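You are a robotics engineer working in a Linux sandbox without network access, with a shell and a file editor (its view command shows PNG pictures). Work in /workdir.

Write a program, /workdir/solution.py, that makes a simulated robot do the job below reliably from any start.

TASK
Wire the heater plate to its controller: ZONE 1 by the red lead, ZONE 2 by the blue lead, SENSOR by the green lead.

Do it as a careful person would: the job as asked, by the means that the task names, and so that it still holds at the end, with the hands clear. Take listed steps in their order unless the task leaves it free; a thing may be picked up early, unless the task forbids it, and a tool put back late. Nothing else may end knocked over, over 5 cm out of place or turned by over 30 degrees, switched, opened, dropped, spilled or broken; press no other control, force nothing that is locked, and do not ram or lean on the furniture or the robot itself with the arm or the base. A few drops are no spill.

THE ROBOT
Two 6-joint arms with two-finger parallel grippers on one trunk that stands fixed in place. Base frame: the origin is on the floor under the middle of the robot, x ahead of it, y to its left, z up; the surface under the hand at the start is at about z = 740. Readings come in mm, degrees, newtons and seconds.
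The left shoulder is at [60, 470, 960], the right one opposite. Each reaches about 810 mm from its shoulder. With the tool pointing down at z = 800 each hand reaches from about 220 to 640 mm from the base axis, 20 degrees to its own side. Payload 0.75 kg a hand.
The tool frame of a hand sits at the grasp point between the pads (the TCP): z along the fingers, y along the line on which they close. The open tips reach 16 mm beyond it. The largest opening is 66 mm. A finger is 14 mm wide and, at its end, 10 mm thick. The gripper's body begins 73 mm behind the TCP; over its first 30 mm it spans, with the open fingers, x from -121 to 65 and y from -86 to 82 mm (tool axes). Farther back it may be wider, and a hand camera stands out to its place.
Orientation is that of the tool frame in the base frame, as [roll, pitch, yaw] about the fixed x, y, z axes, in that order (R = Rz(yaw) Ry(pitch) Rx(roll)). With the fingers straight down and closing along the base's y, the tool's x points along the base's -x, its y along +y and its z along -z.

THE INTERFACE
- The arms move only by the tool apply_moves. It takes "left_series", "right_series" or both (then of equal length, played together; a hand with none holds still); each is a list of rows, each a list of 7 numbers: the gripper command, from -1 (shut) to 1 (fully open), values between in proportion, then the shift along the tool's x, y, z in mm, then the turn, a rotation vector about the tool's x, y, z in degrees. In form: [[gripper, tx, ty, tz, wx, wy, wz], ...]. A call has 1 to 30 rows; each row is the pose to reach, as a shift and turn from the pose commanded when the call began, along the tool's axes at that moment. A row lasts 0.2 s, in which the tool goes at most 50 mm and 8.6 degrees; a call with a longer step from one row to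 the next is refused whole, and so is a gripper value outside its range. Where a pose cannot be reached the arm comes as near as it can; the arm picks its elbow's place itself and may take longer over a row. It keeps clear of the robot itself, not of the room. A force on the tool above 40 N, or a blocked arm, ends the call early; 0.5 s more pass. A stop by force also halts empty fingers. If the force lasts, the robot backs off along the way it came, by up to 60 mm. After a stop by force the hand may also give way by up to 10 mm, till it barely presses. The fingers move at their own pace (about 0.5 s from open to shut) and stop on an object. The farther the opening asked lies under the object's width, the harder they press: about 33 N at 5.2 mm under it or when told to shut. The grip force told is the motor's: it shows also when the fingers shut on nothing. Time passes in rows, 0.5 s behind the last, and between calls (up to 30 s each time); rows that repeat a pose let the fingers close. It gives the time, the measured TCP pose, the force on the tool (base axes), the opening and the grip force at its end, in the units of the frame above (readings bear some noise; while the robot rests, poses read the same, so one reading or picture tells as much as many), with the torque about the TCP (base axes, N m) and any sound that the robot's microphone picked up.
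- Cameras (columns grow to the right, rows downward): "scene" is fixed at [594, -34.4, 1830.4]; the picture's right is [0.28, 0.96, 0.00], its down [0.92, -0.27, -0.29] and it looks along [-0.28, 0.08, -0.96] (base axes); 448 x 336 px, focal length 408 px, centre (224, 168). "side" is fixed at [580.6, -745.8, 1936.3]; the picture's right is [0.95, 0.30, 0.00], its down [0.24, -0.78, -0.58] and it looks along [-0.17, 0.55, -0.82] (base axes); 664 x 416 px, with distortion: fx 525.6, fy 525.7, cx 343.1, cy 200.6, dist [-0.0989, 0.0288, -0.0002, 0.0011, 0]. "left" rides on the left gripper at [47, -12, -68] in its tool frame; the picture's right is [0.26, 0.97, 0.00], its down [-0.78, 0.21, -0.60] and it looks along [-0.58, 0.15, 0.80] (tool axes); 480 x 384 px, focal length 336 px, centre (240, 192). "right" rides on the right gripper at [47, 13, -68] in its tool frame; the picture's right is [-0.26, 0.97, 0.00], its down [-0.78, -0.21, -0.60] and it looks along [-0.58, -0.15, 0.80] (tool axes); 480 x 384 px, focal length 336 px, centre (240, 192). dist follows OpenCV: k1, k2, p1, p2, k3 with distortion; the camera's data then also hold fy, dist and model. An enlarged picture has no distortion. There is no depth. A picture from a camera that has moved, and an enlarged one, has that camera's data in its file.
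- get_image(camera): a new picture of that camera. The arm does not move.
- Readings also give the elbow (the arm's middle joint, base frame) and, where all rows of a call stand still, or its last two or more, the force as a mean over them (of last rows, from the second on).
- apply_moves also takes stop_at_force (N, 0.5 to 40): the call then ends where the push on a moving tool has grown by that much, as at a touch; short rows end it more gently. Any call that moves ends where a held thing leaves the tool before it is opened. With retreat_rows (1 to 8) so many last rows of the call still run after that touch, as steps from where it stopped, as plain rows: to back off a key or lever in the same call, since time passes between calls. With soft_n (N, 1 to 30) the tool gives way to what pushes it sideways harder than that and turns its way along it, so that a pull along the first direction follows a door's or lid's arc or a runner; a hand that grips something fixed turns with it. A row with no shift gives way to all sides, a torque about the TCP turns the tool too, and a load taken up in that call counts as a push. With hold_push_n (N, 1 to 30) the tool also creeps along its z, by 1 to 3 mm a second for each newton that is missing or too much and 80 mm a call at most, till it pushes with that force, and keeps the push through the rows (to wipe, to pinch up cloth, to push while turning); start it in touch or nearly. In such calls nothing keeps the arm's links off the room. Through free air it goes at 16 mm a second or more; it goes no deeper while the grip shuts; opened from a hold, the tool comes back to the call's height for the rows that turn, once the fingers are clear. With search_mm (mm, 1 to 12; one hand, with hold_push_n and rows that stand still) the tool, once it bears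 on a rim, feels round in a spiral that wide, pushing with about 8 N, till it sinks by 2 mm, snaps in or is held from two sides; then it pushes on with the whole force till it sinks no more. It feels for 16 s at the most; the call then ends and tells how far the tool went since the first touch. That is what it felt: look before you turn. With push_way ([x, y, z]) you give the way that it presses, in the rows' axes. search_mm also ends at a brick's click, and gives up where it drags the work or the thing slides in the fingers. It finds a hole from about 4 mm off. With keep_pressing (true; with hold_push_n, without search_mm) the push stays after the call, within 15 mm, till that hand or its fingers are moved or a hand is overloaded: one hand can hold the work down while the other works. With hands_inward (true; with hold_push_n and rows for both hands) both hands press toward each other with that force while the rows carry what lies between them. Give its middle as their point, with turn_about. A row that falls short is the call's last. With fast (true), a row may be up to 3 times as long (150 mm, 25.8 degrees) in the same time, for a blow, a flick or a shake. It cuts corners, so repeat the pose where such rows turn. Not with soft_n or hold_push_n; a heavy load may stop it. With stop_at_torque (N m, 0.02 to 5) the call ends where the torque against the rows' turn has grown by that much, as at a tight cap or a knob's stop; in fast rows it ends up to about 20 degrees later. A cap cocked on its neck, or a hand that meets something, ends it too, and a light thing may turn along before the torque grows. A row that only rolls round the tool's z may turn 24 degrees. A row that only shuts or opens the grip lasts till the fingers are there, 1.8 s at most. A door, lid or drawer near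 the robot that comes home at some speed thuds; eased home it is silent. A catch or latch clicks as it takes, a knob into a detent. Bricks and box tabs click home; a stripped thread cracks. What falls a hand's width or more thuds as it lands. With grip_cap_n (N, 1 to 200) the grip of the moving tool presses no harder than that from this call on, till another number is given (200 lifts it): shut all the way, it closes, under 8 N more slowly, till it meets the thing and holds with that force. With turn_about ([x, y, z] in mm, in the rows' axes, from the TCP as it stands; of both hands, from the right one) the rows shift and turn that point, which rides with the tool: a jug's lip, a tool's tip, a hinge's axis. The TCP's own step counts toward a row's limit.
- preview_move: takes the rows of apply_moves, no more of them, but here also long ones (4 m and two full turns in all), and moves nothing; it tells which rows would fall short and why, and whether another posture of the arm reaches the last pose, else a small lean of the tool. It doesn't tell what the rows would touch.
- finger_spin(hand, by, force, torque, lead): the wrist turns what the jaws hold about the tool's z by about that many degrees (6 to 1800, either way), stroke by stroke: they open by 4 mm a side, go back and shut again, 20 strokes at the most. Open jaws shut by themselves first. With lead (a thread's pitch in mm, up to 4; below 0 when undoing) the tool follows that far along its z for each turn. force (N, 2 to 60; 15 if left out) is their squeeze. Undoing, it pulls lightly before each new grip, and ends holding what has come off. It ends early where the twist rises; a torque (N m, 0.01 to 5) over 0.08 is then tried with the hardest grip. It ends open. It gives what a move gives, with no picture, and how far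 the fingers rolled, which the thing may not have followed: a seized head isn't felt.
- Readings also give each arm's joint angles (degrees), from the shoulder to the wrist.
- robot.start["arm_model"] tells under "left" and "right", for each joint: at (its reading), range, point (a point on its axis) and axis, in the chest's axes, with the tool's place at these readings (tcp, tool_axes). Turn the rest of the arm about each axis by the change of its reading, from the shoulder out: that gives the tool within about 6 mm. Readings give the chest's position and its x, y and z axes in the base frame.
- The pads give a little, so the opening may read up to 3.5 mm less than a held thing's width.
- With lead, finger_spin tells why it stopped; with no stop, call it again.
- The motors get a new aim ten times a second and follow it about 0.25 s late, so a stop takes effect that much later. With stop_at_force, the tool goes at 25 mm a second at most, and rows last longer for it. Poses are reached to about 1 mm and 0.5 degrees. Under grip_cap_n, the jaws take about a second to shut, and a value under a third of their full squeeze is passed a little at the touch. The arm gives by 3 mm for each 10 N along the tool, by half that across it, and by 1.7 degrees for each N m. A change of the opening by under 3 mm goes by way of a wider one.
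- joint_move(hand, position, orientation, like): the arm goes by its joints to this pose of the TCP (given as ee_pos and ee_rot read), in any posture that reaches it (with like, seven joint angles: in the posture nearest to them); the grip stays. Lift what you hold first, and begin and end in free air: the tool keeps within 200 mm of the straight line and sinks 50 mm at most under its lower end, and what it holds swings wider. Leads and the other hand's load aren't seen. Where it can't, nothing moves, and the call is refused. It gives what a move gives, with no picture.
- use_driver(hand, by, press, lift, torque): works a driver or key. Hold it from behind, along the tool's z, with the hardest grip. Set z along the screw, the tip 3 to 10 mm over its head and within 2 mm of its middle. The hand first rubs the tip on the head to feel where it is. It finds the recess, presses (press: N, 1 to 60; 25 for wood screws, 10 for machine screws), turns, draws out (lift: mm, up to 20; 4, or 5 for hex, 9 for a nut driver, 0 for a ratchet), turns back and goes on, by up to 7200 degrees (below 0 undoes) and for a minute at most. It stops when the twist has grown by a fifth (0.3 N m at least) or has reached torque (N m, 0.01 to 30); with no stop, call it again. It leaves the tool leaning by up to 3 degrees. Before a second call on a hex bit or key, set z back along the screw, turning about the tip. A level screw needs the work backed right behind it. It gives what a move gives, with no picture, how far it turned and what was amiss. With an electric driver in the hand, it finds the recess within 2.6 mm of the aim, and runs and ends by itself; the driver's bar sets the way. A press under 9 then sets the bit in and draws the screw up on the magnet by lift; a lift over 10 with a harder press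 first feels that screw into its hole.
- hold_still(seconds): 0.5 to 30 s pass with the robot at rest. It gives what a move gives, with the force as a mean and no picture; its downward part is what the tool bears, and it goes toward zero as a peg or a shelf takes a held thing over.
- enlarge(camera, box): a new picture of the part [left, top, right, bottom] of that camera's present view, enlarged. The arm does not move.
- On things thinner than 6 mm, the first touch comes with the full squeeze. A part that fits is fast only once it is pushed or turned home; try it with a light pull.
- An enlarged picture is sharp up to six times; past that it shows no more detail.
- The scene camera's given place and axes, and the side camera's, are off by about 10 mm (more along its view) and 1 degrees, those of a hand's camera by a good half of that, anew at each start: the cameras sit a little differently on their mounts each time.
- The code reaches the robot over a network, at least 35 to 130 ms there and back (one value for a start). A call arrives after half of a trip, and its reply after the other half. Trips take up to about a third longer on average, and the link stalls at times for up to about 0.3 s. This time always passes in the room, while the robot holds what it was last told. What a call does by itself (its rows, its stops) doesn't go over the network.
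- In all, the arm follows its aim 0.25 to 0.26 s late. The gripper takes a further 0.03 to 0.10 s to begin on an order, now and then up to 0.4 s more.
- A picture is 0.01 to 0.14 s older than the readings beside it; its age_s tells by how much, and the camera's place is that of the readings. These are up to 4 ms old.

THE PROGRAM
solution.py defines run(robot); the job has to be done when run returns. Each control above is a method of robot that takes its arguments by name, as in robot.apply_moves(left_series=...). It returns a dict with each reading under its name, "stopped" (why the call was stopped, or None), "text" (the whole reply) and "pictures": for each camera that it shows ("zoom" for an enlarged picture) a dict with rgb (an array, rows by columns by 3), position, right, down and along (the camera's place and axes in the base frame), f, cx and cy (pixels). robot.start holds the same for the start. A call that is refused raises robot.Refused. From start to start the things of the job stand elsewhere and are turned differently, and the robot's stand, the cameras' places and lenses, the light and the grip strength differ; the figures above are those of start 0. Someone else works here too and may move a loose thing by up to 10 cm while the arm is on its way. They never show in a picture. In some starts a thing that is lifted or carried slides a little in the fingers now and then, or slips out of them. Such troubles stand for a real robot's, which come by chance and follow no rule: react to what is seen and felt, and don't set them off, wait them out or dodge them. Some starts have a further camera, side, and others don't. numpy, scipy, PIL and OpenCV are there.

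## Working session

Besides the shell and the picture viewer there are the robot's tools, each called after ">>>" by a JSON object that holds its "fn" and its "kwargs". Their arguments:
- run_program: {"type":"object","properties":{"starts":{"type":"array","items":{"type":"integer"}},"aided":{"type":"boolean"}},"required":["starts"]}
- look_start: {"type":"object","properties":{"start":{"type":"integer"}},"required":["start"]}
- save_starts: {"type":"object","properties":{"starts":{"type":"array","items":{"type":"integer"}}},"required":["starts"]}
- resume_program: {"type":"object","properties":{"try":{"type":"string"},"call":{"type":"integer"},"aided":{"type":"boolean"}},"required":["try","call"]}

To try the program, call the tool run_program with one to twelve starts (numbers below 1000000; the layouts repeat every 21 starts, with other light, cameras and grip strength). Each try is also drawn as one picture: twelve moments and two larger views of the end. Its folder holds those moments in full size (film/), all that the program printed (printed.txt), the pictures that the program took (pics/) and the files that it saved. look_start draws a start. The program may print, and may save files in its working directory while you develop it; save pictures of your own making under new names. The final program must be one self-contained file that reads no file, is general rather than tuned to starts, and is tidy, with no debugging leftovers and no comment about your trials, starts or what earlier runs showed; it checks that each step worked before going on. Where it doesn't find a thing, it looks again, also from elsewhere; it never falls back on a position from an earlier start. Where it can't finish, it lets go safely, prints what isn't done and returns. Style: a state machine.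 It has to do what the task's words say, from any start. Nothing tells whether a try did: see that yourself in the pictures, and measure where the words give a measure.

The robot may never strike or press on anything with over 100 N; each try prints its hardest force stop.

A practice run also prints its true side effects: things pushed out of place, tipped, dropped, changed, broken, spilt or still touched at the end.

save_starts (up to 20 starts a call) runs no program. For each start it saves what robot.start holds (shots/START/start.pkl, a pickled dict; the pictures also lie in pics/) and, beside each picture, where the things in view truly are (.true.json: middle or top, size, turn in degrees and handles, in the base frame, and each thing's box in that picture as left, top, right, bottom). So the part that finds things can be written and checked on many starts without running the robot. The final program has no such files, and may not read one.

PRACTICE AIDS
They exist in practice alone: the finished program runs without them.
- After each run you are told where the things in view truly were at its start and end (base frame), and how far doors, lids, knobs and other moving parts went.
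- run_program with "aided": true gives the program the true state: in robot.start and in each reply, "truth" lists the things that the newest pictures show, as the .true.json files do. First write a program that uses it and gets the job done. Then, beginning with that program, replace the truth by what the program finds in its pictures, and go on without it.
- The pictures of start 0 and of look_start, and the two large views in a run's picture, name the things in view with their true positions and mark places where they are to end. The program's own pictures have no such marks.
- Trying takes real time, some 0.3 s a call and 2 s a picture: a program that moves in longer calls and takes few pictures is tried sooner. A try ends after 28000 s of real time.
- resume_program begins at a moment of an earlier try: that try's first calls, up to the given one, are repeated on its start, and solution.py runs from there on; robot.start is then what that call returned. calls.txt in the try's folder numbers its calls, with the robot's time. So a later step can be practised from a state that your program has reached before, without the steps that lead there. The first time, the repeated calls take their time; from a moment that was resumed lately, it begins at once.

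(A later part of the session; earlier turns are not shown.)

View /workdir/runs/038_start131/film.png

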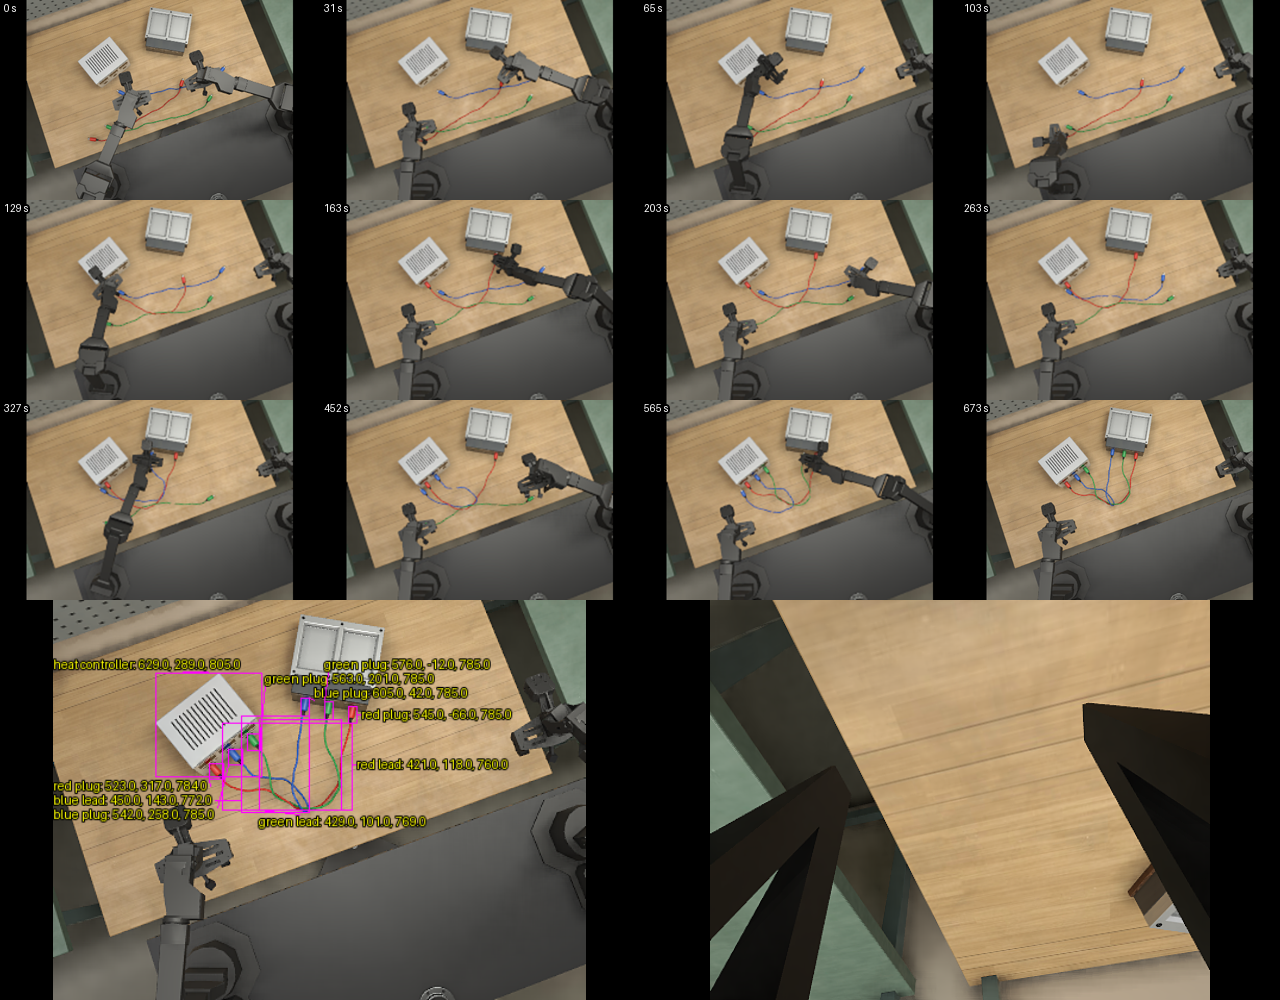

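View /workdir/dev/v.png

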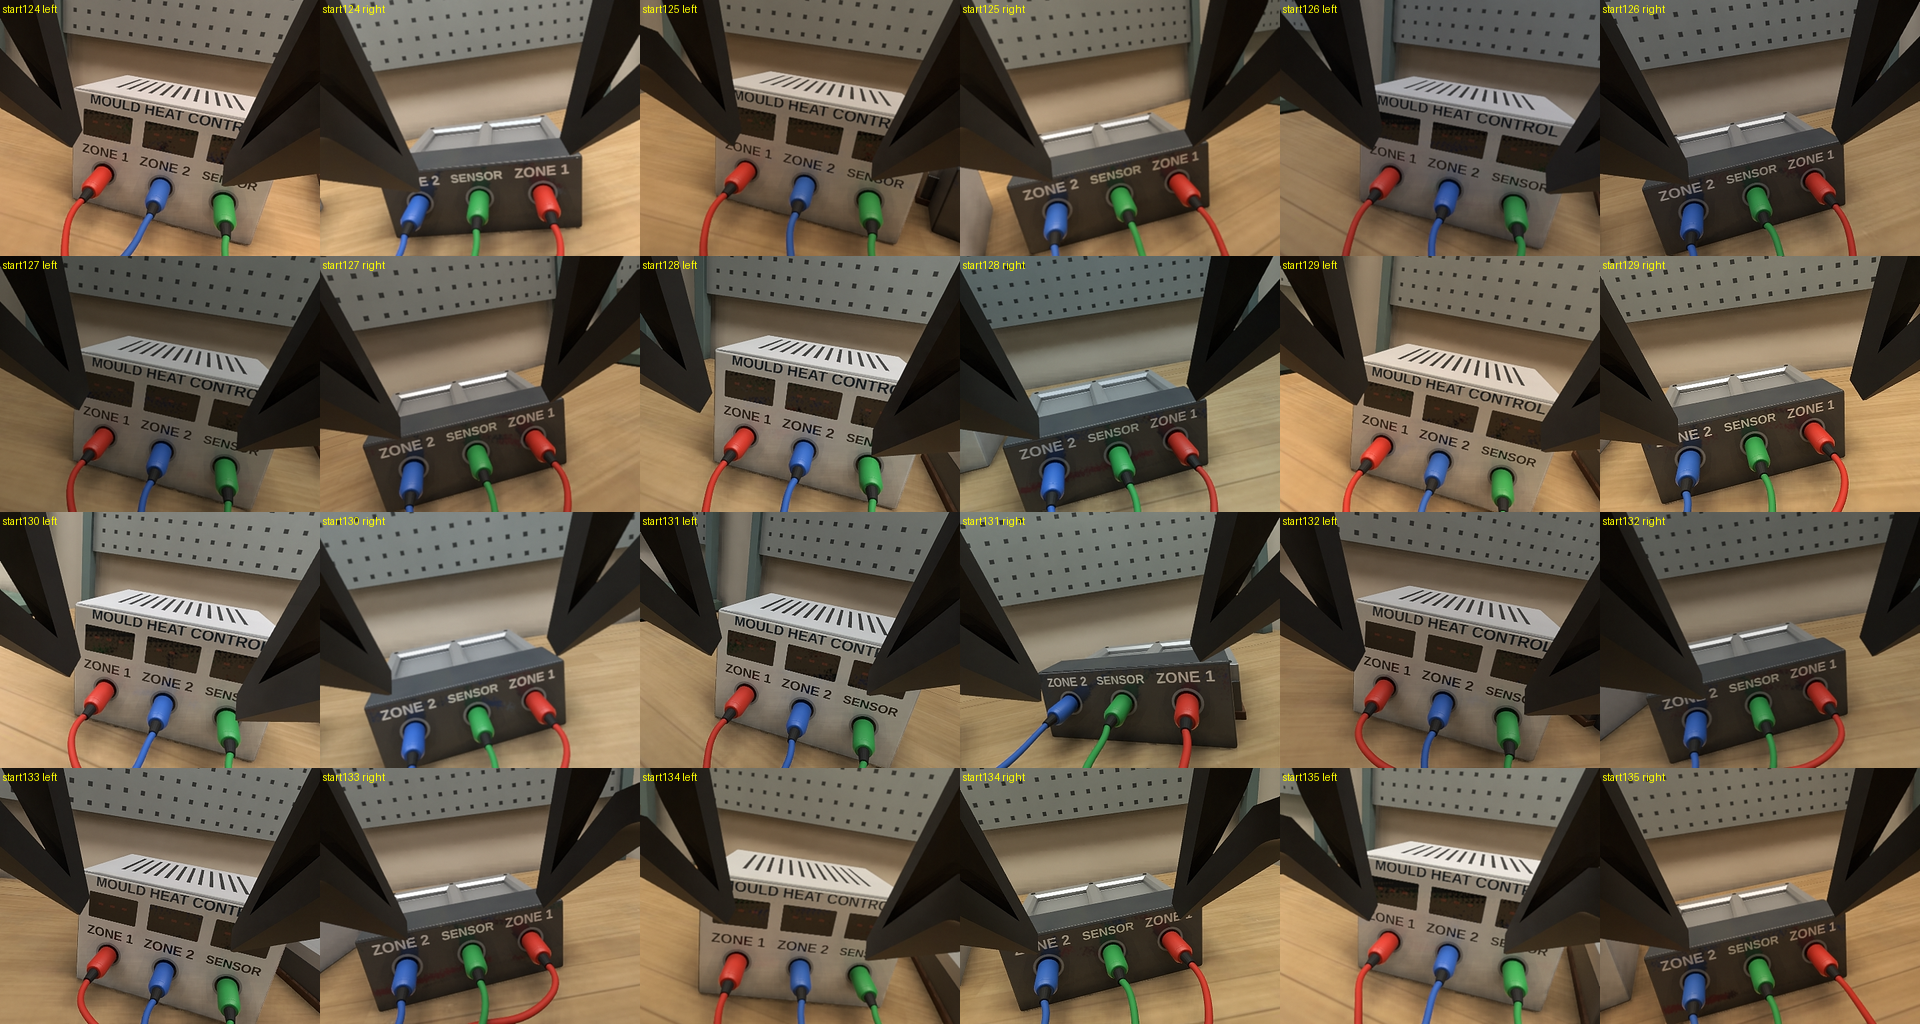

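```bash
cd /workdir; ls runs/038_start124; head -30 runs/038_start124/calls.txt | cut -c1-220; echo; cat runs/03[78]_start*/calls.txt | sed -E 's/[-0-9.]+//g' | cut -c1-160 | sort | uniq -c | sort -rn | head -30
```

```text
calls.txt
film
film.png
pics
printed.txt
solution.py
1 9.2 s apply_moves
2 11.8 s apply_moves
3 14.5 s apply_moves
4 14.6 s get_image
5 20.7 s apply_moves
6 24.0 s apply_moves
7 24.0 s get_image
8 28.3 s apply_moves
9 28.4 s get_image
10 34.2 s apply_moves
11 34.3 s get_image
12 39.4 s apply_moves
13 39.4 s get_image
14 45.8 s apply_moves
15 45.8 s get_image
16 53.8 s apply_moves
17 56.1 s apply_moves
18 56.1 s get_image
19 61.5 s apply_moves
20 61.6 s get_image
21 67.6 s apply_moves
22 67.6 s get_image
23 75.2 s apply_moves
24 75.3 s get_image
25 77.9 s apply_moves
26 77.9 s get_image
27 80.9 s apply_moves
28 83.8 s apply_moves
29 83.8 s get_image
30 86.7 s apply_moves

   5359   s apply_moves
   2551   s get_image
```

```bash
cd /workdir; sed -n 1,80p solution.py; grep -n "ZONE\|SENSOR\|^class \|^def " solution.py | cut -c1-170
```

```text
"""Wires the heater plate to its controller with the red, the blue and the green lead.

The hand cameras find the devices' faces, read their labels and find the plugs. Each plug is taken by
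its barrel, steered into its socket by sight and pushed till it snaps home; then it is checked by sight.
Lengths are in mm, angles in degrees and forces in N.
"""
import collections
import contextlib
import copy
import functools
import itertools

import cv2
import numpy as np
from scipy.ndimage import gaussian_filter1d, map_coordinates
from scipy.spatial.distance import cdist
from scipy.spatial.transform import Rotation


# Geometry and pictures

TABLE_Z = 740.0
UP = np.array([0.0, 0.0, 1.0])


def unit(v):
    return v / np.maximum(np.linalg.norm(v, axis=-1, keepdims=True), 1e-9)


def turn(rotvec):
    return Rotation.from_rotvec(rotvec, degrees=True).as_matrix()


def turn_of(matrix):
    return Rotation.from_matrix(matrix).as_rotvec(degrees=True)


class Pose:
    """A rigid transform: rotation R and place p."""

    def __init__(self, R=None, p=(0, 0, 0)):
        self.R = np.eye(3) if R is None else np.array(R, float)
        self.p = np.array(p, float)

    def __matmul__(self, other):
        return Pose(self.R @ other.R, self(other.p))

    def __call__(self, points):
        return np.asarray(points, float) @ self.R.T + self.p

    def inv(self):
        return Pose(self.R.T, -self.R.T @ self.p)

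    def moved(self, shift=(0, 0, 0), rotvec=(0, 0, 0)):
        """Shifted, and turned about its own origin, in the outer frame's axes."""
        return Pose(turn(rotvec) @ self.R, self.p + shift)

    def way_to(self, other):
        """The shift and turn with which moved gives the other pose."""
        return np.r_[other.p - self.p, turn_of(other.R @ self.R.T)]

    @property
    def yaw(self):
        return np.degrees(np.arctan2(self.R[1, 0], self.R[0, 0]))


def level(place, yaw):
    return Pose(turn([0, 0, yaw]), place)


def between(a, b, share):
    return a.moved(*np.split(a.way_to(b) * share, 2))


def steps(a, b, mm, degrees):
    """Poses from a to b, no farther apart than that."""
    shift, rotvec = np.split(a.way_to(b), 2)
    count = int(np.ceil(max(np.linalg.norm(shift) / mm, np.linalg.norm(rotvec) / degrees, 1)))
    return [between(a, b, (k + 1) / count) for k in range(count)]

26:def unit(v):
30:def turn(rotvec):
34:def turn_of(matrix):
38:class Pose:
67:def level(place, yaw):
71:def between(a, b, share):
75:def steps(a, b, mm, degrees):
82:def distance(a, b):
86:def angle_between(a, b):
91:def unrolled(pose, up):
97:class View:
132:def sample(image, pixels):
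136:def edge_offsets(image, pixels, normals, reach, polarity):
156:def variances(*spread):
160:def fit_pose(pose, match, prior, covariance, reaches, noise=1.0):
190:def line_points(a, b, count):
196:def image_normals(view, world, tangents, outward):
205:def fill_hull(mask, pixels):
210:def grown(mask, by):
228:def on_finger(points, side, opening):
232:def finger_mask(view, tool, opening, margin=4):
239:def calibrate_mount(pictures, mount, opening):
283:def rings(outline, count=48):
288:def tint(view, colour):
293:def colour_mask(view, colour):
297:def lead_mask(view, but=None):
302:def silhouette(view, pose, outline, count):
319:def boot_seam(view, pose, count):
329:def fit_plug(view, colour, guess, covariance, reaches):
356:def track_plug(view, colour, guesses, covariance):
364:def find_plugs(view, colour, way=(0, 0, 0)):
390:def best_plug_guess(view, colourful, middle, way):
409:def crossing_lead(view, plug, colour):
422:def find_lead_pieces(view, colour):
437:def neighbour_offset(view, plug, colour):
455:class FaceModel:
488:def face_edges(view, model, pose):
492:def fit_face(view, model, guess, prior, covariance, reaches, noise=1.0):
507:def track_face(view, model, prior, covariance):
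520:def flatten(view, pose, ys, zs):
529:def socket_candidates(view, model):
551:def pose_from_sockets(view, start, slots, pixels):
560:def find_face(view, model):
588:def lettering(text):
604:def read_labels(view, model, face, labels):
623:class Chain:
697:class Stopped(Exception):
701:def leaning(tilt):
706:def picture_pose(picture):
711:class Link:
723:class Arm:
853:class Device:
885:class Belief:
930:LEADS = {"red": "ZONE 1", "blue": "ZONE 2", "green": "SENSOR"}
937:def lead_line(a, b):
949:def nearness(places, others, scale):
953:class Leads:
1060:def block(low, high):
1086:def clearance(devices, tool, opening, room=0):
1093:def stand_clearance(tool):
1099:def rolled(degrees):
1103:class Grasp:
1128:def pose_cost(arm, devices, tool, opening, longest, room=0):
1140:def pick_cost(arm, devices, grasp, plug, room):
1149:def best_roll(arm, devices, hold, socket):
1155:def plug_in_options(arms, devices, socket):
1161:def cheapest(choices, possible=lambda *choice: True):
1169:def pick_choices(arms_and_grasps, devices, plug, failed, room):
1176:def plan_direct(options, devices, plug, failed, room):
1185:def plan_relay(arms, options, devices, plug, failed, room, spots):
1202:def plan_haul(arms, devices, pieces, shifts):
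1213:def lay_cost(arm, devices, tool):
1217:def spot_for(arm, devices, hold, spots):
1222:def route(arm, devices, goal):
1241:def viewpoint(arm, devices, place, heading, lean, ahead, away):
1276:class Job:
1314:class Wiring:
1849:def run(robot):
```

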